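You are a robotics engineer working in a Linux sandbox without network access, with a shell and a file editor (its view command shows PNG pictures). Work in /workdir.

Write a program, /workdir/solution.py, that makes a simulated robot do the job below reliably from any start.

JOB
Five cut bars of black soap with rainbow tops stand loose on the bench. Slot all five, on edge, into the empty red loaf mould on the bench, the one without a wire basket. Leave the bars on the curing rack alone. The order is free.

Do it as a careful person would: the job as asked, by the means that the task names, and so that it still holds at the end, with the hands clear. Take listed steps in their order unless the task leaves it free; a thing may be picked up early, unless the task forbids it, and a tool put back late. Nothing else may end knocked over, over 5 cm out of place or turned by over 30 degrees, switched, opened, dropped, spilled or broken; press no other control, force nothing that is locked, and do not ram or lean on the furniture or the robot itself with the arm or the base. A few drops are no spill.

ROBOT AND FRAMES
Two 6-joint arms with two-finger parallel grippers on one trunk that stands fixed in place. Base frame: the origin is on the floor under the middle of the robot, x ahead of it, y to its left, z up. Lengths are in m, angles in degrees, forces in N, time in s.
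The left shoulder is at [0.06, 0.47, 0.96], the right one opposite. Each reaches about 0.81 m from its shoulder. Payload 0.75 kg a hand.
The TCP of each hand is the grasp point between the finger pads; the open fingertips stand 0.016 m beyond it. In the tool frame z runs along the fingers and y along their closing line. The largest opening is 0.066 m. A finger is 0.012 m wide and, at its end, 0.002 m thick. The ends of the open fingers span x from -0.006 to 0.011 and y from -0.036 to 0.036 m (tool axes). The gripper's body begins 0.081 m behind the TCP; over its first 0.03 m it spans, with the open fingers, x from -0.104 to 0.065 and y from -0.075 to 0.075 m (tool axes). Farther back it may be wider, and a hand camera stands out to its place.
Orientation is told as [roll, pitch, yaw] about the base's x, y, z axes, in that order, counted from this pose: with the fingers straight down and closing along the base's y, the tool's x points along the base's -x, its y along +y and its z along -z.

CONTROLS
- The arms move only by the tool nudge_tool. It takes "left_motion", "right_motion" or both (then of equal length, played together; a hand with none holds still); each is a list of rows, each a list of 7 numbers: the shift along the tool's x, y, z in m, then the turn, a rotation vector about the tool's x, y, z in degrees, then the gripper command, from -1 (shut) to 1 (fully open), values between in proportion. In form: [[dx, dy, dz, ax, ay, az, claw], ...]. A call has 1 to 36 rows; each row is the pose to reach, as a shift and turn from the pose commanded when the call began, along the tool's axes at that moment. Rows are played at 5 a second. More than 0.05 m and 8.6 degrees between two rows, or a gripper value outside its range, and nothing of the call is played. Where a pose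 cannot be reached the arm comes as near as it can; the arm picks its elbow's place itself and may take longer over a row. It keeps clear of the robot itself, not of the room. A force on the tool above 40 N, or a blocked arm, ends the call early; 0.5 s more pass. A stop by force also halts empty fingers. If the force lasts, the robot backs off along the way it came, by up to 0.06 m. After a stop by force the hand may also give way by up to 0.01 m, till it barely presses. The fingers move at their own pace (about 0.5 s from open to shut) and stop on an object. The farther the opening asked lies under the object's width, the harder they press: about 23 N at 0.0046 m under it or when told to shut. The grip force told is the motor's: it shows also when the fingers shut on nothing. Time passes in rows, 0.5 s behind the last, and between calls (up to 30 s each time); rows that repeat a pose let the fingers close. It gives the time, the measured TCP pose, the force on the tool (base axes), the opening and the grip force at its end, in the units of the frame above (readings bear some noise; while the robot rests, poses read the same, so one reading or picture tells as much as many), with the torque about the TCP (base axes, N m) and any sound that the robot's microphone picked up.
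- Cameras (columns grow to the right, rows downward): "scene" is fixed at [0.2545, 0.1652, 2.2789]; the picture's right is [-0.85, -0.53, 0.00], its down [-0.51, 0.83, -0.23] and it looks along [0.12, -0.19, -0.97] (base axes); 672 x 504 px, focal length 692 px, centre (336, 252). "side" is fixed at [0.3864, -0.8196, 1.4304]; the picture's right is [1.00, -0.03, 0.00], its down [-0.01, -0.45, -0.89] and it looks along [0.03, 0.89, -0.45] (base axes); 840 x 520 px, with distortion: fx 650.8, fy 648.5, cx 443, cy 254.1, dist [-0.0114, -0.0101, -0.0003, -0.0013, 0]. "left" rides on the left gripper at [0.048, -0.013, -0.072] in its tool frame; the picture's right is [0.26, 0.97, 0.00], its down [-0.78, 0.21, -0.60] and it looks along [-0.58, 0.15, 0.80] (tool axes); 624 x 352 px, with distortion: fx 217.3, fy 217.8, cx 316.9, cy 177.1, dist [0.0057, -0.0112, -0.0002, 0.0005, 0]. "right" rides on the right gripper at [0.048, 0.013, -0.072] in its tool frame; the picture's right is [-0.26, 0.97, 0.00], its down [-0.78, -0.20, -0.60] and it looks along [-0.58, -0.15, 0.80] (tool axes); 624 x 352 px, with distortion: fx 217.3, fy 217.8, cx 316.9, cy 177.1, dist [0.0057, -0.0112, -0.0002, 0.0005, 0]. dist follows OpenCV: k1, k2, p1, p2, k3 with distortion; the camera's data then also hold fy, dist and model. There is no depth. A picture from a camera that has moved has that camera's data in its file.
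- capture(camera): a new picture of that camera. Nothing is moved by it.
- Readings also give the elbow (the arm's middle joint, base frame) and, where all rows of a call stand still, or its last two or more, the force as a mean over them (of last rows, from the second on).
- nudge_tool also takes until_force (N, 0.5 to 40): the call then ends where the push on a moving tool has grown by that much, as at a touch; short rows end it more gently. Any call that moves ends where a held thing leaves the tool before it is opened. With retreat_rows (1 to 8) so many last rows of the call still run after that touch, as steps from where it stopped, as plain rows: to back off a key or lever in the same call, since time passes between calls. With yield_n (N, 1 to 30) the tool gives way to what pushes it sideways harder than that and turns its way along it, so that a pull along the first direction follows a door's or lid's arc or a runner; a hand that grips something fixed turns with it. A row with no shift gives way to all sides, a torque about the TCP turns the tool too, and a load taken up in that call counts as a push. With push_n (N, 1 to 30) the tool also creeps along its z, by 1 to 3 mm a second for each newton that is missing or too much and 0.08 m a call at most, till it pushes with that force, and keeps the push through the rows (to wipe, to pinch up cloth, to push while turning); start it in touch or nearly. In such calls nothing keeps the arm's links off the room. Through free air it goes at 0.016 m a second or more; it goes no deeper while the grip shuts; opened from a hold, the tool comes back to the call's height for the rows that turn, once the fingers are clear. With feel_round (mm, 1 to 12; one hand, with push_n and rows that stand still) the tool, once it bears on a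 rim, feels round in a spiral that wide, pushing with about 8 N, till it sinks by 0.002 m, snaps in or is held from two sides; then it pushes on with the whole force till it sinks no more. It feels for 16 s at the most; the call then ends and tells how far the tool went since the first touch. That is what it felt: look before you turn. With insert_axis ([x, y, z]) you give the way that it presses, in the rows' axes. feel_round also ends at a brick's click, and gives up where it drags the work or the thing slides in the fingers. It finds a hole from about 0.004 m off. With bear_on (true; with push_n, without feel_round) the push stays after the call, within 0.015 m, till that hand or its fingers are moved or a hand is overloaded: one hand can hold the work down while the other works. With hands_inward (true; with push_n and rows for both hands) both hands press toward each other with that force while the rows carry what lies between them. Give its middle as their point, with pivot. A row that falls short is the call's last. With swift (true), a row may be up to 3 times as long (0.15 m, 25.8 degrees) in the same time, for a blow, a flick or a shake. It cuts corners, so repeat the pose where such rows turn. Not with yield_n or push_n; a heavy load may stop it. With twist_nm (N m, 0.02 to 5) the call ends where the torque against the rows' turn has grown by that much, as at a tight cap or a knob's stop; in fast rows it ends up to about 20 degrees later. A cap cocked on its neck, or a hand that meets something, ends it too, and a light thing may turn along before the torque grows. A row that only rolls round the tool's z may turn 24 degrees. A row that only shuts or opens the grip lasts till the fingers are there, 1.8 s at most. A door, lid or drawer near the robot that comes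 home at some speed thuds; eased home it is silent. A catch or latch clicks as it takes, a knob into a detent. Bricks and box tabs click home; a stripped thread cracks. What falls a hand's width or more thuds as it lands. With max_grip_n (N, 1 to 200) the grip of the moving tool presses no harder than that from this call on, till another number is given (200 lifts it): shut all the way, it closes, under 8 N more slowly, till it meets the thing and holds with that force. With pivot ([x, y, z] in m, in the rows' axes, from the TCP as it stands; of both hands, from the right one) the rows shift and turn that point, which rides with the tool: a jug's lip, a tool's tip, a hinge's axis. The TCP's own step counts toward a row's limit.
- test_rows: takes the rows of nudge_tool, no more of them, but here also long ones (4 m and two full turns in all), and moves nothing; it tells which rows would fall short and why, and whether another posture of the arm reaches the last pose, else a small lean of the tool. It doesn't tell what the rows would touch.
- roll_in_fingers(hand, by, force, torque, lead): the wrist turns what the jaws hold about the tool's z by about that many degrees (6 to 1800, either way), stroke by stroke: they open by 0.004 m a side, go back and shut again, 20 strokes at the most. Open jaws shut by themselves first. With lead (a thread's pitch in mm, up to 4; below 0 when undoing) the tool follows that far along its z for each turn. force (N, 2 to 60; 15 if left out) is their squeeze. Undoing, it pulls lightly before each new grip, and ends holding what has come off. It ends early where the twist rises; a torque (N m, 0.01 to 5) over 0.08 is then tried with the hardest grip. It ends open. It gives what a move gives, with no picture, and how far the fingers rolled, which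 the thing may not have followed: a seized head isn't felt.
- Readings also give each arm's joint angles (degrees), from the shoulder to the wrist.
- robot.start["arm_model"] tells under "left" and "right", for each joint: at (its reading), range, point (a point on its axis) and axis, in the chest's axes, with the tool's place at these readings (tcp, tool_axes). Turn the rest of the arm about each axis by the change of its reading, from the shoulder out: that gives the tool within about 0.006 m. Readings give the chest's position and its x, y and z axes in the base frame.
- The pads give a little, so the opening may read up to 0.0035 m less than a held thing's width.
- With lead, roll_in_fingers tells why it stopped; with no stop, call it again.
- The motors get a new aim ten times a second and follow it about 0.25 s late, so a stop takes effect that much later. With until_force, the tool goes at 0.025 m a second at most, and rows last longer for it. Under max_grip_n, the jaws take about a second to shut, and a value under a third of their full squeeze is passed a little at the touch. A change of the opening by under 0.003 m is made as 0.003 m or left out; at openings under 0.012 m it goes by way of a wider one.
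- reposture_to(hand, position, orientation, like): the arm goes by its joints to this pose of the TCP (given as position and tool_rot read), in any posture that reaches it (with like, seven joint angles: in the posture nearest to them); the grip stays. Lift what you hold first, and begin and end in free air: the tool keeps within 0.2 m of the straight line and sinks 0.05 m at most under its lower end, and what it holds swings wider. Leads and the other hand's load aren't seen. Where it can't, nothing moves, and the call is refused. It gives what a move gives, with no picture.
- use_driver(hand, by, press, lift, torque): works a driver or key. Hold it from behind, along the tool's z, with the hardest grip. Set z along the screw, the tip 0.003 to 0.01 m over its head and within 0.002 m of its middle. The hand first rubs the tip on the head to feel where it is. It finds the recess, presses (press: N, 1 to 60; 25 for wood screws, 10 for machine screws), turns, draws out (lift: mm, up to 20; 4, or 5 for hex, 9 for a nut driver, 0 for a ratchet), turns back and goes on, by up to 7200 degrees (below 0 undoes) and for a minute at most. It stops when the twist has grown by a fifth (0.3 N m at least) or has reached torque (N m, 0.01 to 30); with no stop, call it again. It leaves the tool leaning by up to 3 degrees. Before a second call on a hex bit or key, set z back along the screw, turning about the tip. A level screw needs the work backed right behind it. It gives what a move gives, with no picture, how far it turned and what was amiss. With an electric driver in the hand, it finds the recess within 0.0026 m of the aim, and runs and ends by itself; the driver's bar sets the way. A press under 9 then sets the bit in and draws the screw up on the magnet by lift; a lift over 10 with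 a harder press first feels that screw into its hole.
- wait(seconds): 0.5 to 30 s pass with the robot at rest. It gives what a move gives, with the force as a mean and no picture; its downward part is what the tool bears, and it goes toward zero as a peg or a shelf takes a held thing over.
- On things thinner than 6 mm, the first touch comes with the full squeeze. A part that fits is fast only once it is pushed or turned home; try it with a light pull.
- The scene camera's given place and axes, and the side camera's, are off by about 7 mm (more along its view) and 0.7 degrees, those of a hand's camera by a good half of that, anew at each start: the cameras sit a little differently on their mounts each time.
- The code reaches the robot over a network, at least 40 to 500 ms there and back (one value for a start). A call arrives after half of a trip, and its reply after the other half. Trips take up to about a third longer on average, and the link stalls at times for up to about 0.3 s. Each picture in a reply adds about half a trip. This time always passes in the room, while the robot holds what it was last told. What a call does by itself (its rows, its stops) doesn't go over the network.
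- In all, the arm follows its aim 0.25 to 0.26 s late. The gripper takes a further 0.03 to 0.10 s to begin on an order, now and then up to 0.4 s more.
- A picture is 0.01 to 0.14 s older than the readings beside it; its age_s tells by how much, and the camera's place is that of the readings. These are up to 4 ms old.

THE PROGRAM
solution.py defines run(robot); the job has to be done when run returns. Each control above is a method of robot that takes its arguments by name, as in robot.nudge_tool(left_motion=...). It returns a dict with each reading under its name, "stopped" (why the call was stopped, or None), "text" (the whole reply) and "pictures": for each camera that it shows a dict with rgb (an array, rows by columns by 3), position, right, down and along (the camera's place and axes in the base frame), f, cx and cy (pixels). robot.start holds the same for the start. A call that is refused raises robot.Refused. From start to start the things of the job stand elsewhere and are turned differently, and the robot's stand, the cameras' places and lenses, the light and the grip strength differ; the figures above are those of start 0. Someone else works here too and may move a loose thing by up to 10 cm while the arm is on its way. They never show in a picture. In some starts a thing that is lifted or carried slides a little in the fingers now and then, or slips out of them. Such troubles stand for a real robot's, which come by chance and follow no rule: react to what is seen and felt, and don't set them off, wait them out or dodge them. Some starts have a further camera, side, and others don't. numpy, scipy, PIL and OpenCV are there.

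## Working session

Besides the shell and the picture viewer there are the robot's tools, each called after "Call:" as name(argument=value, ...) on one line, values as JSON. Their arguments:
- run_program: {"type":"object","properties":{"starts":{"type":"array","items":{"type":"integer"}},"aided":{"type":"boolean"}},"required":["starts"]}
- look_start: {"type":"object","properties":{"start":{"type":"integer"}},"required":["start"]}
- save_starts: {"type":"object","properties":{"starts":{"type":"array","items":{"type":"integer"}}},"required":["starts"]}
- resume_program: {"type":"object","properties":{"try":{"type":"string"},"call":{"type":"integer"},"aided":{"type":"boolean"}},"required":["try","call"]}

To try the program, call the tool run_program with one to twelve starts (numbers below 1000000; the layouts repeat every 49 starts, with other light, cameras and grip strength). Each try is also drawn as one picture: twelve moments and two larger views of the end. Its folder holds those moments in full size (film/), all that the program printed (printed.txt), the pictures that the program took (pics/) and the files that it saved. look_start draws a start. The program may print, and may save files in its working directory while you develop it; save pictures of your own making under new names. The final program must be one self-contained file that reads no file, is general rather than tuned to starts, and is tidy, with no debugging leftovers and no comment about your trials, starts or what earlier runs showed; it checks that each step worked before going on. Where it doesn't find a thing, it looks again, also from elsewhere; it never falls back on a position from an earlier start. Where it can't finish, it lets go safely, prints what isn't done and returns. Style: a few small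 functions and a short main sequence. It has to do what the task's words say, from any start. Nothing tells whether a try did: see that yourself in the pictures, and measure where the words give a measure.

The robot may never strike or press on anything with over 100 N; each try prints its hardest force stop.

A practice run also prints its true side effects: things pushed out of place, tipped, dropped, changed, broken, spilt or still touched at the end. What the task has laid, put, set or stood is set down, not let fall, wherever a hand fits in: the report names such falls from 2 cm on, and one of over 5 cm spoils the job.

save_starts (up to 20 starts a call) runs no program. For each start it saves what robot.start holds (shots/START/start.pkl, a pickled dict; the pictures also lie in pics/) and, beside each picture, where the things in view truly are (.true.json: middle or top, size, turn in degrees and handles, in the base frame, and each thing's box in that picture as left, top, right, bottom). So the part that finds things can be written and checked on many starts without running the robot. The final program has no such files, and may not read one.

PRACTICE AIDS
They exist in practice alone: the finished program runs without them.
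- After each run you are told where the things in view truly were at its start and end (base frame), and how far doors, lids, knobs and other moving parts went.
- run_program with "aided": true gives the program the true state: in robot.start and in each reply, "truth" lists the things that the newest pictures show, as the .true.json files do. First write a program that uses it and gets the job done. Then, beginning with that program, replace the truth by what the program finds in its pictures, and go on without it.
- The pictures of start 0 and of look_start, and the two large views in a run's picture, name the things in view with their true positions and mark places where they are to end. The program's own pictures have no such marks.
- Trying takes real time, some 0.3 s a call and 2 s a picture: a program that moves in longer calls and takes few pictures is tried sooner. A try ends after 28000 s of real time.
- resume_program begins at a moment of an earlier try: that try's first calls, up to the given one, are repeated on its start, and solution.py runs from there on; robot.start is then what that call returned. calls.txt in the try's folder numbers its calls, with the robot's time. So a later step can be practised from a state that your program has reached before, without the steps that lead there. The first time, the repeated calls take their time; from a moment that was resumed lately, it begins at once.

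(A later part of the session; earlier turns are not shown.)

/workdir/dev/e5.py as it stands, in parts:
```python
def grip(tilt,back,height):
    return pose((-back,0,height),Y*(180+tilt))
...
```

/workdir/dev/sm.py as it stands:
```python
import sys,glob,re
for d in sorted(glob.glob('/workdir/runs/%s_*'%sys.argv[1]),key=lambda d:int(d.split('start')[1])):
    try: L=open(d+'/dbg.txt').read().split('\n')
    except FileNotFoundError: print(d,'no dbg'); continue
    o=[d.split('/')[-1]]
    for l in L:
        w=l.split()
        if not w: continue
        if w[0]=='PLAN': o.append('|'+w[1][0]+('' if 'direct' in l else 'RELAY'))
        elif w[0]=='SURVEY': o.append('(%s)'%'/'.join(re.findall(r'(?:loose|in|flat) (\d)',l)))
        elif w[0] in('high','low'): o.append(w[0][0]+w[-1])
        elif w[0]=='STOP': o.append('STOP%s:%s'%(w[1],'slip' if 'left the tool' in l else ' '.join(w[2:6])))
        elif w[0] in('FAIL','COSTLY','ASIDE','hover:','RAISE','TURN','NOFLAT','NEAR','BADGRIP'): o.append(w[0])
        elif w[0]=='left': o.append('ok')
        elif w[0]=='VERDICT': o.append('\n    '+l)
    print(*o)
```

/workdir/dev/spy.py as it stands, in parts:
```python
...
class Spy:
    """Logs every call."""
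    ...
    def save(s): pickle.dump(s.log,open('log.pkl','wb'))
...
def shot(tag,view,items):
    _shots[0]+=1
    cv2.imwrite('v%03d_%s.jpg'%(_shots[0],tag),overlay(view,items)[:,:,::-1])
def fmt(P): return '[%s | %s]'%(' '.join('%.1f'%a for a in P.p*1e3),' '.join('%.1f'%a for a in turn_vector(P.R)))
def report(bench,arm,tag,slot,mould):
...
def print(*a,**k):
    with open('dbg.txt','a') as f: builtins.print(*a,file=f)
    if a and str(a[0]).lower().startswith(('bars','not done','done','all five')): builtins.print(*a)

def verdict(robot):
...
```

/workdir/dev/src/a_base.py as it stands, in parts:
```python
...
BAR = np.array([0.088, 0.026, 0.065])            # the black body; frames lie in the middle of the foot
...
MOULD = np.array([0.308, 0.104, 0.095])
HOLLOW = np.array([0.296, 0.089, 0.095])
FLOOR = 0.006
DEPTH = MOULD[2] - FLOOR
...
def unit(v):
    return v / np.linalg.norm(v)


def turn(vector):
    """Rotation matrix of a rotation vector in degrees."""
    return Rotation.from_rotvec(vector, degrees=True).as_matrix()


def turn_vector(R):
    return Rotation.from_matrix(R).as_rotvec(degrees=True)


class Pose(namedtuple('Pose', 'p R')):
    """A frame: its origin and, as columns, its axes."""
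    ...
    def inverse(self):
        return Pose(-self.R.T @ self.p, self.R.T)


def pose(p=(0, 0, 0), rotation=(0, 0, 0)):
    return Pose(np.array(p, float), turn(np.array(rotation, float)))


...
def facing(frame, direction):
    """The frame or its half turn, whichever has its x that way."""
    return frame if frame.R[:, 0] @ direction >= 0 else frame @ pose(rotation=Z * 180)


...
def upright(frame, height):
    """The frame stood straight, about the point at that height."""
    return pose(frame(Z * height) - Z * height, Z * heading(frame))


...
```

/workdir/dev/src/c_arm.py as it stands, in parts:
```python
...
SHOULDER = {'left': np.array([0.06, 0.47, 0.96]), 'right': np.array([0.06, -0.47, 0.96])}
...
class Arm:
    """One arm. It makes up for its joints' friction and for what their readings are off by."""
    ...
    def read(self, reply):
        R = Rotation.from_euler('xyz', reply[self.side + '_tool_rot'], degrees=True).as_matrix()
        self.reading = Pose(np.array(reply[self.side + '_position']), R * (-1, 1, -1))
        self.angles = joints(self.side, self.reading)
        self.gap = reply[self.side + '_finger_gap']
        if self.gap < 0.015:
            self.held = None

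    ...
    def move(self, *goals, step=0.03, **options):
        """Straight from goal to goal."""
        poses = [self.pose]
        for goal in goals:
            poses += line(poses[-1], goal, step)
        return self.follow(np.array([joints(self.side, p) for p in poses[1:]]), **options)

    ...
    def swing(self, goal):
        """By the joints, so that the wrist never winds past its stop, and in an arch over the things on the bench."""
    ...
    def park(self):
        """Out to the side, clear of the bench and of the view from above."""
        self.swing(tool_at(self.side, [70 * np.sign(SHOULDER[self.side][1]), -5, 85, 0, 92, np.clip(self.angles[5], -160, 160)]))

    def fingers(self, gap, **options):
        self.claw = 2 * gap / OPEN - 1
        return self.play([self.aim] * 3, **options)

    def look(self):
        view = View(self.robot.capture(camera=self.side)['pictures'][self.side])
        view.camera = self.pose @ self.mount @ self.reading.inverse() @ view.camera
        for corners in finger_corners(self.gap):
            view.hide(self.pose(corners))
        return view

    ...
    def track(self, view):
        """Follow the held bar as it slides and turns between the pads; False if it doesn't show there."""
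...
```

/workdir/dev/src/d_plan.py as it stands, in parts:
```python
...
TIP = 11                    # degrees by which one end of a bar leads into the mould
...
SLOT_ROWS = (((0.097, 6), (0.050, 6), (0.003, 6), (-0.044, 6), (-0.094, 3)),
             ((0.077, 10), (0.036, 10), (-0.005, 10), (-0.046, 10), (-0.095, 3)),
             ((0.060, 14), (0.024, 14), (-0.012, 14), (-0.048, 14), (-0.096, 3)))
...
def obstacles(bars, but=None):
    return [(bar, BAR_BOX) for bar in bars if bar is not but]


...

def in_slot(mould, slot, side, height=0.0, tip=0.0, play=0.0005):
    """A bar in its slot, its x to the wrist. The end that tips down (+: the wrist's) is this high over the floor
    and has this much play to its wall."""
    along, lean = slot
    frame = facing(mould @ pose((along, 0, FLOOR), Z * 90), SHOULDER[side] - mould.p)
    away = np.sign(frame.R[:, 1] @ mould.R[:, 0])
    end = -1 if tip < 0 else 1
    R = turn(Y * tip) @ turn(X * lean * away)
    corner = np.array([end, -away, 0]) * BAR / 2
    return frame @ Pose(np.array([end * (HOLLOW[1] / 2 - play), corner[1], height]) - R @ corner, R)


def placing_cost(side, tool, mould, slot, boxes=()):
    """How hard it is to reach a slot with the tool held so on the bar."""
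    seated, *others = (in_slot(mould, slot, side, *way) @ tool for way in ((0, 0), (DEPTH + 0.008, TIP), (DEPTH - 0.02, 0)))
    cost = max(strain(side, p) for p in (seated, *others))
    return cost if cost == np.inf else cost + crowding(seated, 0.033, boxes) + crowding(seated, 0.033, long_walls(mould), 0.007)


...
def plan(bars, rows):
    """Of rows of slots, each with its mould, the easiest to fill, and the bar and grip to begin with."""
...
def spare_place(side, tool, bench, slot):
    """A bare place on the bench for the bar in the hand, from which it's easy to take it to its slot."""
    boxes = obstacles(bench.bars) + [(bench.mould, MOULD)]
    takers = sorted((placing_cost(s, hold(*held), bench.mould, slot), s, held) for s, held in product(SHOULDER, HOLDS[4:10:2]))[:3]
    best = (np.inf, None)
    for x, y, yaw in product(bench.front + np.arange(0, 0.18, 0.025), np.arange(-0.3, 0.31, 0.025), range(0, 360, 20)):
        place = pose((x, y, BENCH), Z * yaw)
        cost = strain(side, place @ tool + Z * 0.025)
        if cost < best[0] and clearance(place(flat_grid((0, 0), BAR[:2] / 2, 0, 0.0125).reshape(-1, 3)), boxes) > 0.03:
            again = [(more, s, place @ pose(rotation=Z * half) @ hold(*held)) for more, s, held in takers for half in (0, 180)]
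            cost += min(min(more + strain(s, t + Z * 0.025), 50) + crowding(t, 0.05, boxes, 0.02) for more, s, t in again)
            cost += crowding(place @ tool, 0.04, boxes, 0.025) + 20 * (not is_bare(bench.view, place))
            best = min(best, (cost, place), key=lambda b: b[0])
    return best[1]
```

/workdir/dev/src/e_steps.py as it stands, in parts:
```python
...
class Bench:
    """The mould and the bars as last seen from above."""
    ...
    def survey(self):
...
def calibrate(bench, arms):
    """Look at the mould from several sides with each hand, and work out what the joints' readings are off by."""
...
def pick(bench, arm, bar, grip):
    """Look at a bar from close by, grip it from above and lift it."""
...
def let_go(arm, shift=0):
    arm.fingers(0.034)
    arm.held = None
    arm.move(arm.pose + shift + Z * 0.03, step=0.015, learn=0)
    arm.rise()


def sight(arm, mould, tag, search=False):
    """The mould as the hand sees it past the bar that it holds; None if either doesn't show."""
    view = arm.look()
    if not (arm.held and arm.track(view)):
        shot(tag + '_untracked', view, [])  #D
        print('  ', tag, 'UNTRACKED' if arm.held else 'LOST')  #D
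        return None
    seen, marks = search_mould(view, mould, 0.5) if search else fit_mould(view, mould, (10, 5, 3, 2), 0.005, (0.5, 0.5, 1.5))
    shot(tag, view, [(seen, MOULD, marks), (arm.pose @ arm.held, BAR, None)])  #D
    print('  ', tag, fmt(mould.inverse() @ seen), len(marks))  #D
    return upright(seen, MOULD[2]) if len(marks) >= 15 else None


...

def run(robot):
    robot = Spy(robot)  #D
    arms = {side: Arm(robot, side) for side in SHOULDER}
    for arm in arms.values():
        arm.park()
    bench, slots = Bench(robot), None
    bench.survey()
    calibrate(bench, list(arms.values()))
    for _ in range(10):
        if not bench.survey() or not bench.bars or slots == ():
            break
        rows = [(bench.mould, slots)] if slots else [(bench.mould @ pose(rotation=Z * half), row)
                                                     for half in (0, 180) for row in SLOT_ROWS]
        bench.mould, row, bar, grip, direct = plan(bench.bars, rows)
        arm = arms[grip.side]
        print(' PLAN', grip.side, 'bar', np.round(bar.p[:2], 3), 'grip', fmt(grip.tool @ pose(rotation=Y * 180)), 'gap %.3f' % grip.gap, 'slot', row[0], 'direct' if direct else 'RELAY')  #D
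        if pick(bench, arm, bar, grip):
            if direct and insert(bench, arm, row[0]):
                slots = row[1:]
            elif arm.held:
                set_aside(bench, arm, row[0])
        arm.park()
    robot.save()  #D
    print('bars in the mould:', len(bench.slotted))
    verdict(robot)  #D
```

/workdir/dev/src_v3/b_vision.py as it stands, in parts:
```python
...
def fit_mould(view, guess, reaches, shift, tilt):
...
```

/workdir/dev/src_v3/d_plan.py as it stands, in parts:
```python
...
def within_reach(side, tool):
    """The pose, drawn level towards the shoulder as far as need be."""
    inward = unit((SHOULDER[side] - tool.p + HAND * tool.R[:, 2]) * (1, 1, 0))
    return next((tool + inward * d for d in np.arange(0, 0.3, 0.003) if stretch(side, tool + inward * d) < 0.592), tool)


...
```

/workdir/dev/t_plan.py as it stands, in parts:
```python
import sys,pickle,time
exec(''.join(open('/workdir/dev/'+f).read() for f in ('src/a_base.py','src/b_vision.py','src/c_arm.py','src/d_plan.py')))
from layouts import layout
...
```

View /tmp/z.png

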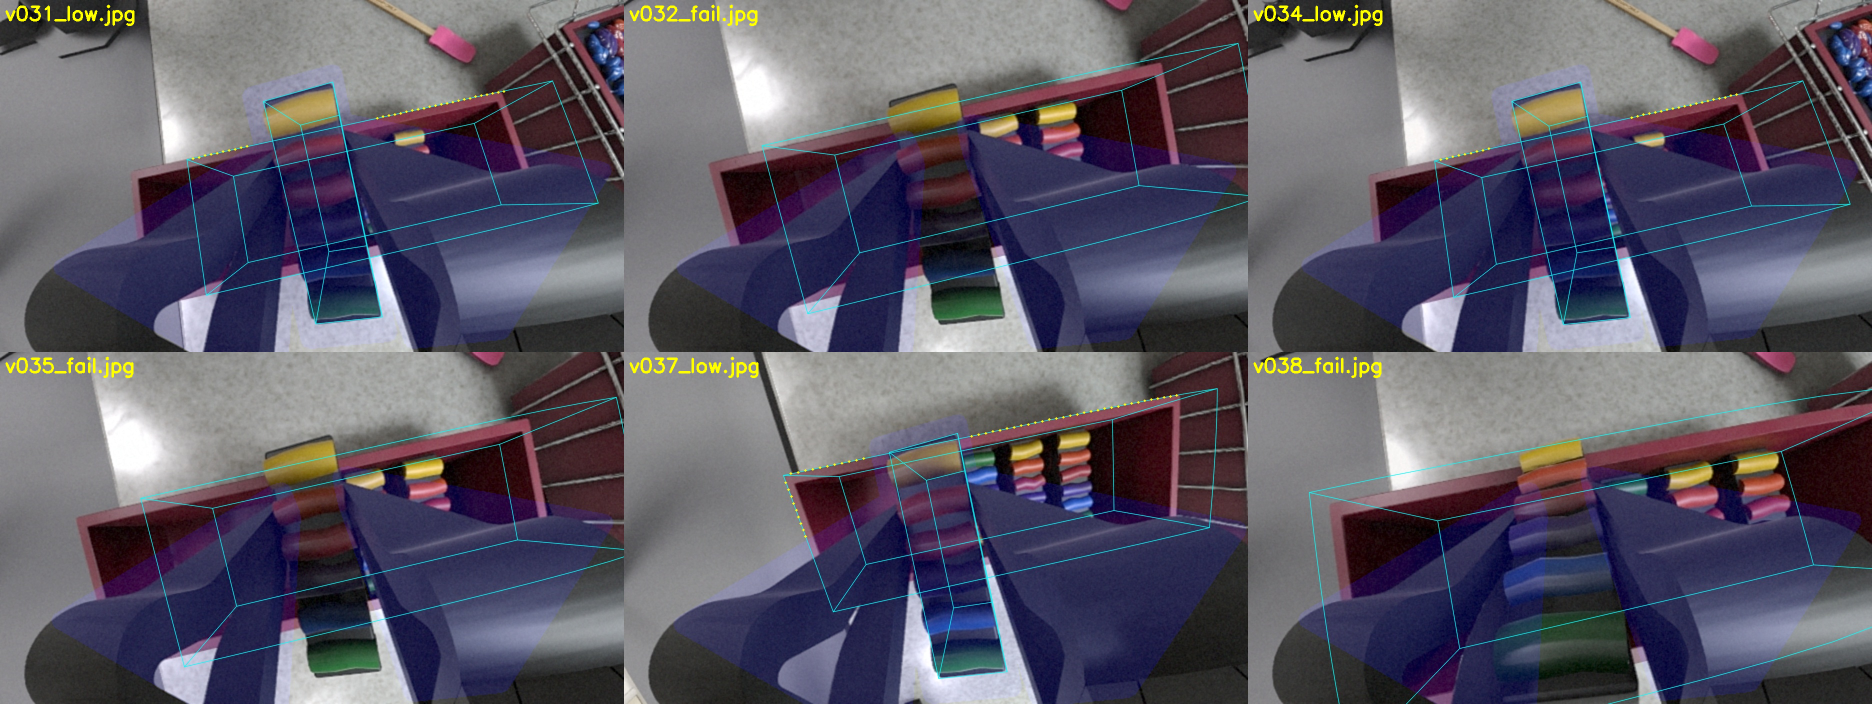

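```bash
cd /workdir/dev; python3 - <<'E'
p='src/d_plan.py'; s=open(p).read()
old=s[s.index("def in_slot("):s.index("def placing_cost")]
new='''def in_slot(mould, slot, side, height=0.0, tip=0.0, play=0.0005):
    """A bar in its slot, its x to the wrist. The end on that side, which tips down, is this high over the floor
    and has this much play to its wall."""
    along, lean = slot
    frame = facing(mould @ pose((along, 0, FLOOR), Z * 90), SHOULDER[side] - mould.p)
    away = np.sign(frame.R[:, 1] @ mould.R[:, 0])
    R = turn(Y * tip) @ turn(X * lean * away)
    corner = np.array([1, -away, 0]) * BAR / 2
    return frame @ Pose(np.array([HOLLOW[1] / 2 - play, corner[1], height]) - R @ corner, R)


def drawn_back(tool, way, point):
    """The tool shifted that way until its camera sees the point beyond the fingers."""
    normal = tool.R @ unit(X + 0.16 * Z)
    return tool + way * max((point - tool((0.048, 0, -0.072))) @ normal / (way @ normal), 0)


'''
s=s.replace(old,new)
s=s.replace("    boxes = obstacles(bench.bars) + [(bench.mould, MOULD)]\n","    boxes = obstacles(bench.bars) + [(bench.mould, MOULD)]\n")
open(p,'w').write(s)

p='src/e_steps.py'; s=open(p).read()
old=s[s.index("def sight(arm"):s.index("def run(robot)")]
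new='''def sight(arm, mould, reaches, shift, least_ends):
    """The mould as the hand sees it past the bar that it holds; None if either doesn't show."""
    view = arm.look()
    if not (arm.held and arm.track(view)):
        shot('untracked', view, [])  #D
        print('   UNTRACKED' if arm.held else '   LOST')  #D
        return None
    seen, marks = fit_mould(view, mould, reaches, (shift, shift, 0.003), (0.5, 0.5, 1.5))
    sides, ends = (np.sum(abs(marks[:, k]) == MOULD[k] / 2) for k in (1, 0))
    tag = 'high' if least_ends else 'low'  #D
    shot(tag, view, [(seen, MOULD, marks), (arm.pose @ arm.held, BAR, None)])  #D
    print('  ', tag, fmt(mould.inverse() @ seen), '%d/%d' % (sides, ends))  #D
    return upright(seen, MOULD[2]) if sides >= 20 and ends >= least_ends else None


def insert(bench, arm, slot):
    """Dip one end of the held bar into the mould, lay it against its wall, swing the other end in and lower the bar."""
    def tool(height, tip=0, play=0.0005, at=slot):
        return in_slot(mould, at, arm.side, height, tip, play) @ facing(arm.held, -X).inverse()

    def arrived(height):
        if not (arm.held and arm.track(arm.look())):
            return False
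        miss = in_slot(mould, slot, arm.side, height).inverse() @ arm.pose @ facing(arm.held, -X)
        print('   miss', fmt(miss))  #D
        return miss.p[2] < 0.008 and abs(turn_vector(miss.R)[1]) < 6

    def state(tag):  #D
        report(bench, arm, tag, in_slot(mould, slot, arm.side), mould)  #D

    mould = bench.mould
    back, rim = in_slot(mould, slot, arm.side).R[:, 0], mould(Z * MOULD[2])
    arm.swing(within_reach(arm.side, drawn_back(tool(0.145, at=(slot[0] * 0.3, 3)), back, rim)))
    mould = sight(arm, mould, (16, 10, 6, 3, 2), 0.01, 12)
    if not mould or placing_cost(arm.side, facing(arm.held, -X).inverse(), mould, slot) > 40:
        print('   COSTLY' if mould else '   NOMOULD')  #D
        return False
    arm.move(within_reach(arm.side, drawn_back(tool(DEPTH + 0.016, TIP, 0.006), back, rim - back * MOULD[1] / 2), 0.598), step=0.02)
    mould = sight(arm, mould, (6, 3, 2), 0.003, 0)
    if not mould:
        return False
    arm.move(tool(DEPTH + 0.012, TIP, 0.006), tool(DEPTH + 0.006, TIP, 0.006), step=0.008)
    state('pre ')  #D
    if arm.held and arm.move(tool(DEPTH - 0.0065, TIP, 0.005), tool(DEPTH - 0.0065, TIP, -0.003),
                             tool(DEPTH - 0.007, TIP * 0.2, -0.004), tool(DEPTH - 0.014, 0, -0.004),
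                             tool(DEPTH - 0.03), step=0.003, learn=0) and arrived(DEPTH - 0.03):
        state('in  ')  #D
        arm.move(tool(-0.003), step=0.008, learn=0)
        if arrived(0):
            state('down')  #D
            let_go(arm, mould.R[:, 0] * 0.0004 * slot[1])
            state('left')  #D
            return True
    state('FAIL')  #D
    shot('fail', arm.look(), [(mould, MOULD, None)])  #D
    return False


def set_aside(bench, arm, slot):
    """Stand the held bar on a bare part of the bench."""
    tool = facing(arm.held, -X).inverse()
    tilt = np.degrees(np.arctan2(-tool.R[0, 2], -tool.R[2, 2]))
    tool = Pose(tool.p, turn(Y * min(52 - tilt, 0)) @ tool.R)
    place = spare_place(arm.side, tool, bench, slot)
    print('   ASIDE', fmt(place))  #D
    if arm.swing(within_reach(arm.side, place @ tool + Z * 0.125)):
        arm.move(place @ tool + Z * 0.025, step=0.02)
        arm.move(place @ tool + Z * -0.006, step=0.005, learn=0)
        let_go(arm)


'''
s=s.replace(old,new)
old=s[s.index("def run(robot)"):]
new='''def run(robot):
    robot = Spy(robot)  #D
    arms = {side: Arm(robot, side) for side in SHOULDER}
    for arm in arms.values():
        arm.park()
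    bench, slots = Bench(robot), None
    bench.survey()
    calibrate(bench, list(arms.values()))
    for _ in range(10):
        if not bench.survey() or not bench.bars or slots == ():
            break
        rows = [(bench.mould, slots)] if slots else [(bench.mould @ pose(rotation=Z * half), row)
                                                     for half in (0, 180) for row in SLOT_ROWS]
        bench.mould, row, bar, grip, direct = plan(bench.bars, rows)
        arm = arms[grip.side]
        print(' PLAN', grip.side, 'bar', np.round(bar.p[:2], 3), 'grip', fmt(grip.tool @ pose(rotation=Y * 180)), 'gap %.3f' % grip.gap, 'slot', row[0], 'direct' if direct else 'RELAY')  #D
        pick(bench, arm, bar, grip)
        for _ in range(3 if direct else 0):
            if arm.held and insert(bench, arm, row[0]):
                slots = row[1:]
            if arm.held:
                arm.park()
                bench.survey()
        if arm.held:
            set_aside(bench, arm, row[0])
        arm.park()
    robot.save()  #D
    print('bars in the mould:', len(bench.slotted))
    verdict(robot)  #D
'''
s=s.replace(old,new)
open(p,'w').write(s)
E
sed -i "s/'FAIL','COSTLY'/'FAIL','NOMOULD','UNTRACKED','LOST','COSTLY'/" sm.py; ./build.sh
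```

```text
924 ../solution.py
```

Call:
run_program(starts=[8,9,10,38,43,44], aided=true)

```text
start 8: the program ran to its end; ended at 336 s after 162 calls; force stops 0; side effects: none; picture: runs/032_start8/film.png
truly, at the start (base frame, m): bar of rainbow soap middle [0.317, 0.227, 0.936], turned 100.0 degrees; spare mould top [0.445, 0.039, 0.906], turned 6.0 degrees; bar of rainbow soap middle [0.302, -0.135, 0.936], turned 85.0 degrees; bar of rainbow soap middle [0.385, 0.255, 0.936], turned 91.0 degrees; bar of rainbow soap middle [0.319, -0.268, 0.936], turned -104.0 degrees; bar of rainbow soap middle [0.55, -0.201, 0.936], turned -31.0 degrees; empty loaf mould middle [0.445, 0.039, 0.947], turned 6.0 degrees; pink spatula spoon middle [0.562, 0.258, 0.904], turned -47.0 degrees; cup of green batter middle [0.67, -0.325, 0.95], turned -80.0 degrees
truly, at the end (base frame, m): bar of rainbow soap middle [0.469, 0.042, 0.942], turned 96.0 degrees; spare mould top [0.445, 0.039, 0.906], turned 6.0 degrees; bar of rainbow soap middle [0.436, 0.038, 0.942], turned 96.0 degrees; bar of rainbow soap middle [0.505, 0.045, 0.942], turned 96.0 degrees; bar of rainbow soap middle [0.401, 0.035, 0.942], turned -84.0 degrees; bar of rainbow soap middle [0.348, 0.029, 0.942], turned 96.0 degrees; soap trimming middle [0.373, -0.824, 0.906], turned -18.0 degrees; washing-up liquid middle [0.3, -1.005, 1.006], turned -110.0 degrees; soap trimming middle [0.402, -0.781, 0.904], turned -65.0 degrees; soap trimming middle [0.368, -0.913, 0.905], turned 76.0 degrees; soap trimming middle [0.401, -0.867, 0.904], turned 29.0 degrees; batch card middle [0.305, 0.995, 0.9], turned 0.0 degrees; key of the stick blender middle [0.545, 0.71, 1.208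], slid to -0.0 (shut 0.0, open 0.003); stick blender middle [0.57, 0.71, 1.07], turned -90.0 degrees; rubber stamp middle [0.44, 0.995, 0.939], turned -90.0 degrees; sponge middle [0.555, -0.74, 0.916]
truly, parts that move: key of the stick blender slides from 0 (shut) to 3 (open) mm: -0 at the start, -0 to -0 on the way, -0 at the end; dial turns from 0 (shut) to 355 (open) degrees: 0 at the start, 0 to 0 on the way, 0 at the end; top left drawer unit drawer slides from 0 (shut) to 475 (open) mm: 0 at the start, 0 to 0 on the way, 0 at the end; kitchen scale tare button slides from 0 (shut) to 2 (open) mm: -0 at the start, -0 to -0 on the way, -0 at the end; microwave door turns from 0 (shut) to 100 (open) degrees: 0 at the start, 0 to 0 on the way, 0 at the end
bars in the mould: 5

start 9: the program ran to its end; ended at 791 s after 384 calls; force stops 0; side effects: none; picture: runs/032_start9/film.png
truly, at the start (base frame, m): bar of rainbow soap middle [0.246, 0.128, 0.936], turned -91.0 degrees; spare mould top [0.442, -0.027, 0.906], turned -171.0 degrees; bar of rainbow soap middle [0.241, -0.288, 0.936], turned 112.0 degrees; bar of rainbow soap middle [0.364, 0.297, 0.936], turned -143.0 degrees; bar of rainbow soap middle [0.35, -0.149, 0.936], turned 171.0 degrees; bar of rainbow soap middle [0.356, -0.286, 0.936], turned -163.0 degrees; empty loaf mould middle [0.442, -0.027, 0.947], turned -171.0 degrees; pink spatula spoon middle [0.562, 0.258, 0.904], turned -47.0 degrees; cup of green batter middle [0.67, -0.325, 0.95], turned -80.0 degrees
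truly, at the end (base frame, m): bar of rainbow soap middle [0.398, -0.038, 0.942], turned -81.0 degrees; bar of rainbow soap middle [0.466, -0.028, 0.942], turned -81.0 degrees; bar of rainbow soap middle [0.348, -0.046, 0.942], turned -81.0 degrees; bar of rainbow soap middle [0.498, -0.023, 0.942], turned 99.0 degrees; bar of rainbow soap middle [0.431, -0.033, 0.942], turned 99.0 degrees; batch card middle [0.305, 0.995, 0.9], turned 0.0 degrees; key of the stick blender middle [0.545, 0.71, 1.208], slid to -0.0 (shut 0.0, open 0.003); rubber stamp middle [0.44, 0.995, 0.939], turned -90.0 degrees; stick blender middle [0.57, 0.71, 1.07], turned -90.0 degrees
truly, parts that move: key of the stick blender slides from 0 (shut) to 3 (open) mm: -0 at the start, -0 to -0 on the way, -0 at the end; dial turns from 0 (shut) to 355 (open) degrees: 0 at the start, 0 to 0 on the way, 0 at the end; kitchen scale tare button slides from 0 (shut) to 2 (open) mm: -0 at the start, -0 to -0 on the way, -0 at the end; microwave door turns from 0 (shut) to 100 (open) degrees: 0 at the start, 0 to 0 on the way, 0 at the end; hot plate stir dial turns from 0 (shut) to 180 (open) degrees: 0 at the start, 0 to 0 on the way, 0 at the end; trigger of the thermometer slides from 0 (shut) to 5 (open) mm: -0 at the start, -0 to -0 on the way, -0 at the end
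bars in the mould: 5

start 10: the program ran to its end; ended at 330 s after 163 calls; force stops 0; side effects: none; picture: runs/032_start10/film.png
truly, at the start (base frame, m): bar of rainbow soap middle [0.363, 0.241, 0.936], turned -66.0 degrees; spare mould top [0.416, 0.056, 0.906], turned -20.0 degrees; bar of rainbow soap middle [0.349, -0.222, 0.936], turned 135.0 degrees; bar of rainbow soap middle [0.486, 0.233, 0.936], turned 88.0 degrees; bar of rainbow soap middle [0.417, -0.114, 0.936], turned 65.0 degrees; bar of rainbow soap middle [0.502, -0.166, 0.936], turned 114.0 degrees; empty loaf mould middle [0.416, 0.056, 0.947], turned -20.0 degrees
truly, at the end (base frame, m): bar of rainbow soap middle [0.376, 0.07, 0.942], turned -110.0 degrees; spare mould top [0.417, 0.055, 0.906], turned -20.0 degrees; bar of rainbow soap middle [0.491, 0.028, 0.942], turned -110.0 degrees; bar of rainbow soap middle [0.328, 0.088, 0.942], turned 69.0 degrees; bar of rainbow soap middle [0.451, 0.043, 0.942], turned 70.0 degrees; bar of rainbow soap middle [0.412, 0.057, 0.942], turned 70.0 degrees; lid middle [0.35, -0.955, 1.106], turned -110.0 degrees; washing-up liquid middle [0.35, -0.955, 1.006], turned -110.0 degrees; soap trimming middle [0.423, -0.774, 0.906], turned -18.0 degrees; soap trimming middle [0.418, -0.863, 0.905], turned 76.0 degrees; soap trimming middle [0.452, -0.731, 0.904], turned -65.0 degrees; soap trimming middle [0.451, -0.817, 0.904], turned 29.0 degrees
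truly, parts that move: kitchen scale tare button slides from 0 (shut) to 2 (open) mm: -0 at the start, -0 to -0 on the way, -0 at the end; dial turns from 0 (shut) to 355 (open) degrees: 0 at the start, 0 to 0 on the way, 0 at the end; top left drawer unit drawer slides from 0 (shut) to 475 (open) mm: 0 at the start, 0 to 0 on the way, 0 at the end; top right drawer unit drawer slides from 0 (shut) to 475 (open) mm: 0 at the start, 0 to 0 on the way, 0 at the end; key of the stick blender slides from 0 (shut) to 3 (open) mm: -0 at the start, -0 to -0 on the way, -0 at the end; microwave door turns from 0 (shut) to 100 (open) degrees: 0 at the start, 0 to 0 on the way, 0 at the end
bars in the mould: 5

start 38: the program ran to its end; ended at 575 s after 310 calls; force stops 44, the hardest at 40 N; side effects: rainbow bar on the floor; spare mould was pushed out of place; picture: runs/032_start38/film.png
truly, at the start (base frame, m): bar of rainbow soap middle [0.351, 0.137, 0.936], turned -108.0 degrees; spare mould top [0.491, -0.028, 0.906], turned 15.0 degrees; bar of rainbow soap middle [0.395, -0.166, 0.936], turned 175.0 degrees; bar of rainbow soap middle [0.487, 0.238, 0.936], turned 89.0 degrees; bar of rainbow soap middle [0.325, -0.311, 0.936], turned 158.0 degrees; bar of rainbow soap middle [0.524, -0.222, 0.936], turned -7.0 degrees; empty loaf mould middle [0.491, -0.028, 0.947], turned 15.0 degrees; pink spatula spoon middle [0.612, 0.208, 0.904], turned -47.0 degrees
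truly, at the end (base frame, m): bar of rainbow soap middle [0.473, 1.593, 0.013], turned 18.0 degrees; bar of rainbow soap middle [0.281, 0.1, 0.942], turned -72.0 degrees; bar of rainbow soap middle [0.327, 0.116, 0.942], turned 108.0 degrees; bar of rainbow soap middle [0.325, -0.311, 0.936], turned 158.0 degrees; bar of rainbow soap middle [0.373, 0.13, 0.942], turned -72.0 degrees; batch card middle [0.355, 0.945, 0.9], turned 0.0 degrees; lid middle [0.35, -1.055, 1.106], turned -110.0 degrees; washing-up liquid middle [0.35, -1.055, 1.006], turned -110.0 degrees; rubber stamp middle [0.49, 0.945, 0.939], turned -90.0 degrees; key of the stick blender middle [0.595, 0.66, 1.208], slid to -0.0 (shut 0.0, open 0.003)
truly, parts that move: key of the stick blender slides from 0 (shut) to 3 (open) mm: -0 at the start, -0 to -0 on the way, -0 at the end; dial turns from 0 (shut) to 355 (open) degrees: 0 at the start, 0 to 0 on the way, 0 at the end; top left drawer unit drawer slides from 0 (shut) to 475 (open) mm: 0 at the start, 0 to 0 on the way, 0 at the end; top right drawer unit drawer slides from 0 (shut) to 475 (open) mm: 0 at the start, 0 to 0 on the way, 0 at the end; microwave door turns from 0 (shut) to 100 (open) degrees: 0 at the start, 0 to 0 on the way, 0 at the end; kitchen scale tare button slides from 0 (shut) to 2 (open) mm: -0 at the start, -0 to -0 on the way, -0 at the end; trigger of the thermometer slides from 0 (shut) to 5 (open) mm: -0 at the start, -0 to -0 on the way, -0 at the end
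bars in the mould: 3

start 43: the program ran to its end; ended at 743 s after 330 calls; force stops 4, the hardest at 40 N; side effects: none; picture: runs/032_start43/film.png
truly, at the start (base frame, m): bar of rainbow soap middle [0.312, 0.323, 0.936], turned -118.0 degrees; spare mould top [0.481, 0.096, 0.906], turned 10.0 degrees; bar of rainbow soap middle [0.433, -0.054, 0.936], turned -161.0 degrees; bar of rainbow soap middle [0.411, 0.289, 0.936], turned -158.0 degrees; bar of rainbow soap middle [0.367, -0.214, 0.936], turned -77.0 degrees; bar of rainbow soap middle [0.544, -0.253, 0.936], turned -59.0 degrees; empty loaf mould middle [0.481, 0.096, 0.947], turned 10.0 degrees
truly, at the end (base frame, m): bar of rainbow soap middle [0.517, 0.104, 0.942], turned 101.0 degrees; bar of rainbow soap middle [0.557, 0.112, 0.942], turned 101.0 degrees; bar of rainbow soap middle [0.477, 0.096, 0.942], turned 101.0 degrees; bar of rainbow soap middle [0.437, 0.089, 0.942], turned 101.0 degrees; bar of rainbow soap middle [0.389, 0.08, 0.942], turned -79.0 degrees; lid middle [0.35, -0.955, 1.106], turned -110.0 degrees; washing-up liquid middle [0.35, -0.955, 1.006], turned -110.0 degrees; soap trimming middle [0.423, -0.774, 0.906], turned -18.0 degrees; soap trimming middle [0.418, -0.863, 0.905], turned 76.0 degrees; soap trimming middle [0.451, -0.817, 0.904], turned 29.0 degrees; soap trimming middle [0.452, -0.731, 0.904], turned -65.0 degrees; batch card middle [0.355, 1.045, 0.9], turned 0.0 degrees; key of the stick blender middle [0.595, 0.76, 1.208], slid to -0.0 (shut 0.0, open 0.003)
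truly, parts that move: key of the stick blender slides from 0 (shut) to 3 (open) mm: -0 at the start, -0 to -0 on the way, -0 at the end; kitchen scale tare button slides from 0 (shut) to 2 (open) mm: -0 at the start, -0 to -0 on the way, -0 at the end; dial turns from 0 (shut) to 355 (open) degrees: 0 at the start, 0 to 0 on the way, 0 at the end; top left drawer unit drawer slides from 0 (shut) to 475 (open) mm: 0 at the start, 0 to 0 on the way, 0 at the end; top right drawer unit drawer slides from 0 (shut) to 475 (open) mm: 0 at the start, 0 to 0 on the way, 0 at the end; microwave door turns from 0 (shut) to 100 (open) degrees: 0 at the start, 0 to 0 on the way, 0 at the end; trigger of the thermometer slides from 0 (shut) to 5 (open) mm: -0 at the start, -0 to -0 on the way, -0 at the end
bars in the mould: 4

start 44: the program ran to its end; ended at 1052 s after 425 calls; force stops 2, the hardest at 40 N; side effects: none; picture: runs/032_start44/film.png
truly, at the start (base frame, m): bar of rainbow soap middle [0.417, 0.264, 0.936], turned 29.0 degrees; spare mould top [0.485, 0.0, 0.906], turned 0.0 degrees; bar of rainbow soap middle [0.372, -0.279, 0.936], turned -114.0 degrees; bar of rainbow soap middle [0.458, 0.096, 0.936], turned 21.0 degrees; bar of rainbow soap middle [0.499, -0.273, 0.936], turned 85.0 degrees; bar of rainbow soap middle [0.566, -0.196, 0.936], turned 54.0 degrees; empty loaf mould middle [0.485, 0.0, 0.947], turned 0.0 degrees
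truly, at the end (base frame, m): bar of rainbow soap middle [0.368, 0.23, 0.936], turned 0.0 degrees; bar of rainbow soap middle [0.537, 0.004, 0.942], turned -89.0 degrees; bar of rainbow soap middle [0.367, 0.128, 0.936], turned 20.0 degrees; bar of rainbow soap middle [0.499, 0.003, 0.942], turned 91.0 degrees; bar of rainbow soap middle [0.465, 0.003, 0.942], turned 90.0 degrees; lid middle [0.4, -1.005, 1.106], turned -110.0 degrees; washing-up liquid middle [0.4, -1.005, 1.006], turned -110.0 degrees; soap trimming middle [0.473, -0.824, 0.906], turned -18.0 degrees; soap trimming middle [0.502, -0.781, 0.904], turned -65.0 degrees; soap trimming middle [0.468, -0.913, 0.905], turned 76.0 degrees; soap trimming middle [0.501, -0.867, 0.904], turned 29.0 degrees
truly, parts that move: dial turns from 0 (shut) to 355 (open) degrees: 0 at the start, 0 to 0 on the way, 0 at the end; top left drawer unit drawer slides from 0 (shut) to 475 (open) mm: 0 at the start, 0 to 0 on the way, 0 at the end; kitchen scale tare button slides from 0 (shut) to 2 (open) mm: -0 at the start, -0 to -0 on the way, -0 at the end; microwave door turns from 0 (shut) to 100 (open) degrees: 0 at the start, 0 to 0 on the way, 0 at the end
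bars in the mould: 3
```

```bash
cd /workdir/dev; python3 sm.py 032 | sed 's/:stopped in row [0-9]*//g' | cut -c1-1000; grep -n -v TEXT ../runs/032_start38/dbg.txt | sed -n 10,50p | cut -c1-150
```

```text
032_start8 (5/0) (5/0) |l h45/29 l45/19 ok (4/1) |l h76/65 l44/30 ok (3/2) |r h66/51 l58/40 ok (2/3) |r h50/41 l55/34 ok (1/4) |r h67/52 l51/18 ok (0/5)
032_start9 (5/0) (5/0) |r h60/56 l64/35 ok (4/1) |r h57/41 l44/16 ok (3/2) |r h78/60 l45/14 ok (2/3) |l h75/38 l65/38 FAIL (1/3) h92/51 l36/13 FAIL (1/3) h86/56 l68/26 FAIL (1/3) ASIDE (2/3) |r h74/67 l45/34 ok (1/4) |l h35/30 l33/9 FAIL (0/4) h64/24 l54/4 FAIL (0/4) h52/24 l52/5 FAIL (0/4) ASIDE (1/4) |l h37/32 l10/7 (0/4) h37/32 l22/10 FAIL (0/4) h32/31 l0/3 (0/4) ASIDE (1/4) |l h36/32 l0/5 (0/4) h38/30 l0/8 (0/4) h37/33 l10/7 (0/4) ASIDE (1/4) |r h57/52 l27/0 ok (0/5)
032_start10 (5/0) (5/0) |r h101/78 l71/44 ok (4/1) |r h94/73 l67/44 ok (3/2) |r h86/69 l63/43 ok (2/3) |l h59/59 l44/32 ok (1/4) |l h61/51 l25/5 ok (0/5)
032_start38 (4/0) (4/0) |l h75/50 l70/29 STOP48 FAIL STOP53 STOP55 STOP57 STOP59 STOP61 (2/0) STOP65 STOP67 STOP70 h65/51 l68/27 STOP79 FAIL STOP83 STOP85 STOP87 STOP89 STOP91 (3/0) STOP94 STOP96 STOP98 STOP100 STOP102 h0/0 NOMOULD STOP105 STOP107 (3/0) ASIDE STOP115 STOP117 STOP120 STOP122 (3/0) |r h55/47 l37/1 ok (2/1) |l h78/61 l26/11 ok (1/2) |rRELAY ASIDE (2/2) |l STOP216 STOP219 STOP222 h25/0 NOMOULD STOP226 STOP229 STOP231 (0/1) STOP235 STOP238 STOP241 h38/0 NOMOULD STOP244 STOP246 STOP248 STOP250 STOP253 STOP255 (0/0) STOP258 STOP261 STOP264 h20/14 l5/3 (0/2) ASIDE (1/2) |l h82/66 l31/32 ok (0/3)
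032_start43 (5/0) (5/0) |l STOP38:slip (5/0) |l h46/42 l49/39 FAIL (4/0) h67/33 COSTLY (4/0) h51/17 COSTLY (4/0) ASIDE (5/0) |rRELAY ASIDE (5/0) |l h45/41 l56/38 ok (4/1) |l h97/75 l39/35 ok (3/2) |l h96/59 l40/34 ok (2/3) |rRELAY ASIDE (2/3) |l STOP224 STOP226 STOP229 h22/6 NOMOULD (1/3) h42/32 l55/34 ok (1/4) |r h65/49 l61/21 FAIL (0/4) h61/43 COSTLY (0/4) h80/39 COSTLY (0/4) ASIDE (1/4) |l STOP312 h36/29 l49/10 ok
032_start44 (5/0) (5/0) |r h66/62 l54/35 ok (4/1) |r h58/55 l61/33 FAIL (3/1) h52/52 l62/29 FAIL STOP85 (3/1) h49/48 COSTLY (3/1) ASIDE (4/1) |r h56/56 l61/31 FAIL (3/1) h15/27 NOMOULD (3/1) h9/29 NOMOULD (3/1) ASIDE STOP148 (4/1) |r h55/54 l60/32 ok (3/2) |r h51/52 l44/30 ok (2/3) |l h38/28 l0/30 (1/3) h40/31 l0/30 (1/3) h41/30 l0/30 (1/3) ASIDE (2/3) |l h37/31 l0/31 (1/3) h36/29 l0/31 (1/3) h37/26 l0/31 (1/3) ASIDE (2/3) |l h35/30 l0/29 (1/3) h39/27 l0/29 (1/3) h38/27 l0/30 (1/3) ASIDE (2/3) |l h37/32 l0/29 (1/3) h36/26 l0/31 (1/3) h41/31 l0/31 (1/3) ASIDE (2/3) |l h35/30 l0/29 (1/3) h38/28 l0/30 (1/3) h39/28 l0/29 (1/3) ASIDE
10:   errors [array([ 0.5,  0. ,  0.1, -0.9,  1.7, -2.8]), array([-0.3, -0.4, -0.2,  1.1,  0.4,  0.8])] mould [ 0.487 -0.03   0.9  ] rms [0.1 0.1]
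11:SURVEY call 28 score 0.87 loose 4 in 0 offset [-13.   6.   0.]
12: PLAN left bar [0.346 0.135] grip [-19.0 0.0 60.0 | 0.0 45.0 0.0] gap 0.055 slot (0.06, 14) direct
13:   hover [-2.1 -1.4 2.4 | 0.0 0.0 0.6] 79
14:   near [0.1 -0.7 0.2 | 0.0 0.0 0.0] 72 tool [-0.0 -0.6 -0.7 | -0.2 0.1 0.1]
15:   down [ 0.6 -0.5  0.3]
16:   take [-1.2 0.7 -0.1 | -0.4 -0.0 -0.3] gap 0.0255 y 1.1
17:      track [ 0.1  0.2 -0.6] 0.05 gap 0.0255
18:   high [0.2 0.7 -0.1 | -0.1 -0.3 0.2] 75/50
19:      track [ 0.2 -0.1 -0.4] 0.04 gap 0.0255
20:   low [-0.3 0.1 -0.1 | -0.1 -0.0 -0.4] 70/29
21:     pre  est [-4.4 -23.8 97.4 | 0.0 10.7 2.7] true along 52 across 2 z 97 tilt 18 yaw 0 M [0.491, -0.028, 0.947] 15.0
22:      track [-0.5  0.2 -0.1] 0.03 gap 0.0255
23:   miss [1.4 -1.7 2.0 | -0.0 0.1 0.2]
24:     in   est [1.4 -15.9 59.2 | -0.0 0.1 0.2] true along 53 across 1 z 59 tilt 14 yaw 0 M [0.491, -0.028, 0.947] 15.0
25:   STOP 48 stopped in row 3 (left hand): the force on the tool passed its limit at 40 N (the readings are from after the stop); the commanded pose 
27:      track [ 0.4 -0.3  0.3] 0.03 gap 0.0255
28:   miss [2.0 -10.5 42.3 | 0.3 -0.4 0.2]
29:     FAIL est [2.0 -10.5 42.3 | 0.3 -0.4 0.2] true along 52 across 2 z 41 tilt 13 yaw 0 M [0.491, -0.028, 0.947] 15.0
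30:   STOP 53 stopped in row 2 (left hand): the force on the tool passed its limit at 40 N (the readings are from after the stop); the commanded pose 
32:   STOP 55 stopped in row 3 (left hand): the force on the tool passed its limit at 40 N (the readings are from after the stop); the commanded pose 
34:   STOP 57 stopped in row 4 (left hand): the force on the tool passed its limit at 40 N (the readings are from after the stop); the commanded pose 
36:   STOP 59 stopped in row 4 (left hand): the force on the tool passed its limit at 40 N (the readings are from after the stop); the commanded pose 
38:   STOP 61 stopped in row 3 (left hand): the force on the tool passed its limit at 40 N (the readings are from after the stop); the commanded pose 
40:SURVEY call 63 score 0.83 loose 2 in 0 offset [-13.   6.   0.]
41:   STOP 65 stopped in row 3 (left hand): the force on the tool passed its limit at 40 N (the readings are from after the stop); the commanded pose 
43:   STOP 67 stopped in row 3 (left hand): the force on the tool passed its limit at 40 N (the readings are from after the stop); the commanded pose 
45:   STOP 70 stopped in row 3 (left hand): the force on the tool passed its limit at 40 N (the readings are from after the stop); the commanded pose 
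47:      track [-1.1  0.2  2.5] 0.05 gap 0.0255
48:   high [0.6 1.1 1.6 | -0.2 -0.3 0.3] 65/51
49:      track [ 0.6 -0.3 -0.5] 0.06 gap 0.0255
50:   low [-0.5 -0.5 -1.6 | -0.1 0.0 -0.3] 68/27
51:     pre  est [-3.4 -26.8 107.6 | -0.4 11.1 3.1] true along 51 across 1 z 107 tilt 20 yaw -1 M [0.491, -0.027, 0.947] 16.0
52:      track [-0.4 -0.1 -0.8] 0.04 gap 0.0255
53:   miss [2.5 -1.9 0.5 | -0.1 -1.1 0.0]
54:     in   est [2.5 -16.2 57.7 | -0.1 -1.1 0.0] true along 53 across 0 z 57 tilt 13 yaw -1 M [0.491, -0.027, 0.947] 16.0
55:   STOP 79 stopped in row 3 (left hand): the force on the tool passed its limit at 40 N (the readings are from after the stop); the commanded pose 
57:      track [-0.1  0.3 -0. ] 0.04 gap 0.0255
58:   miss [2.9 -10.4 42.0 | 0.4 -1.6 -0.3]
59:     FAIL est [2.9 -10.4 42.0 | 0.4 -1.6 -0.3] true along 52 across 1 z 41 tilt 13 yaw -1 M [0.491, -0.027, 0.947] 16.0
60:   STOP 83 stopped in row 7 (left hand): the force on the tool passed its limit at 40 N (the readings are from after the stop); the commanded pose 
```

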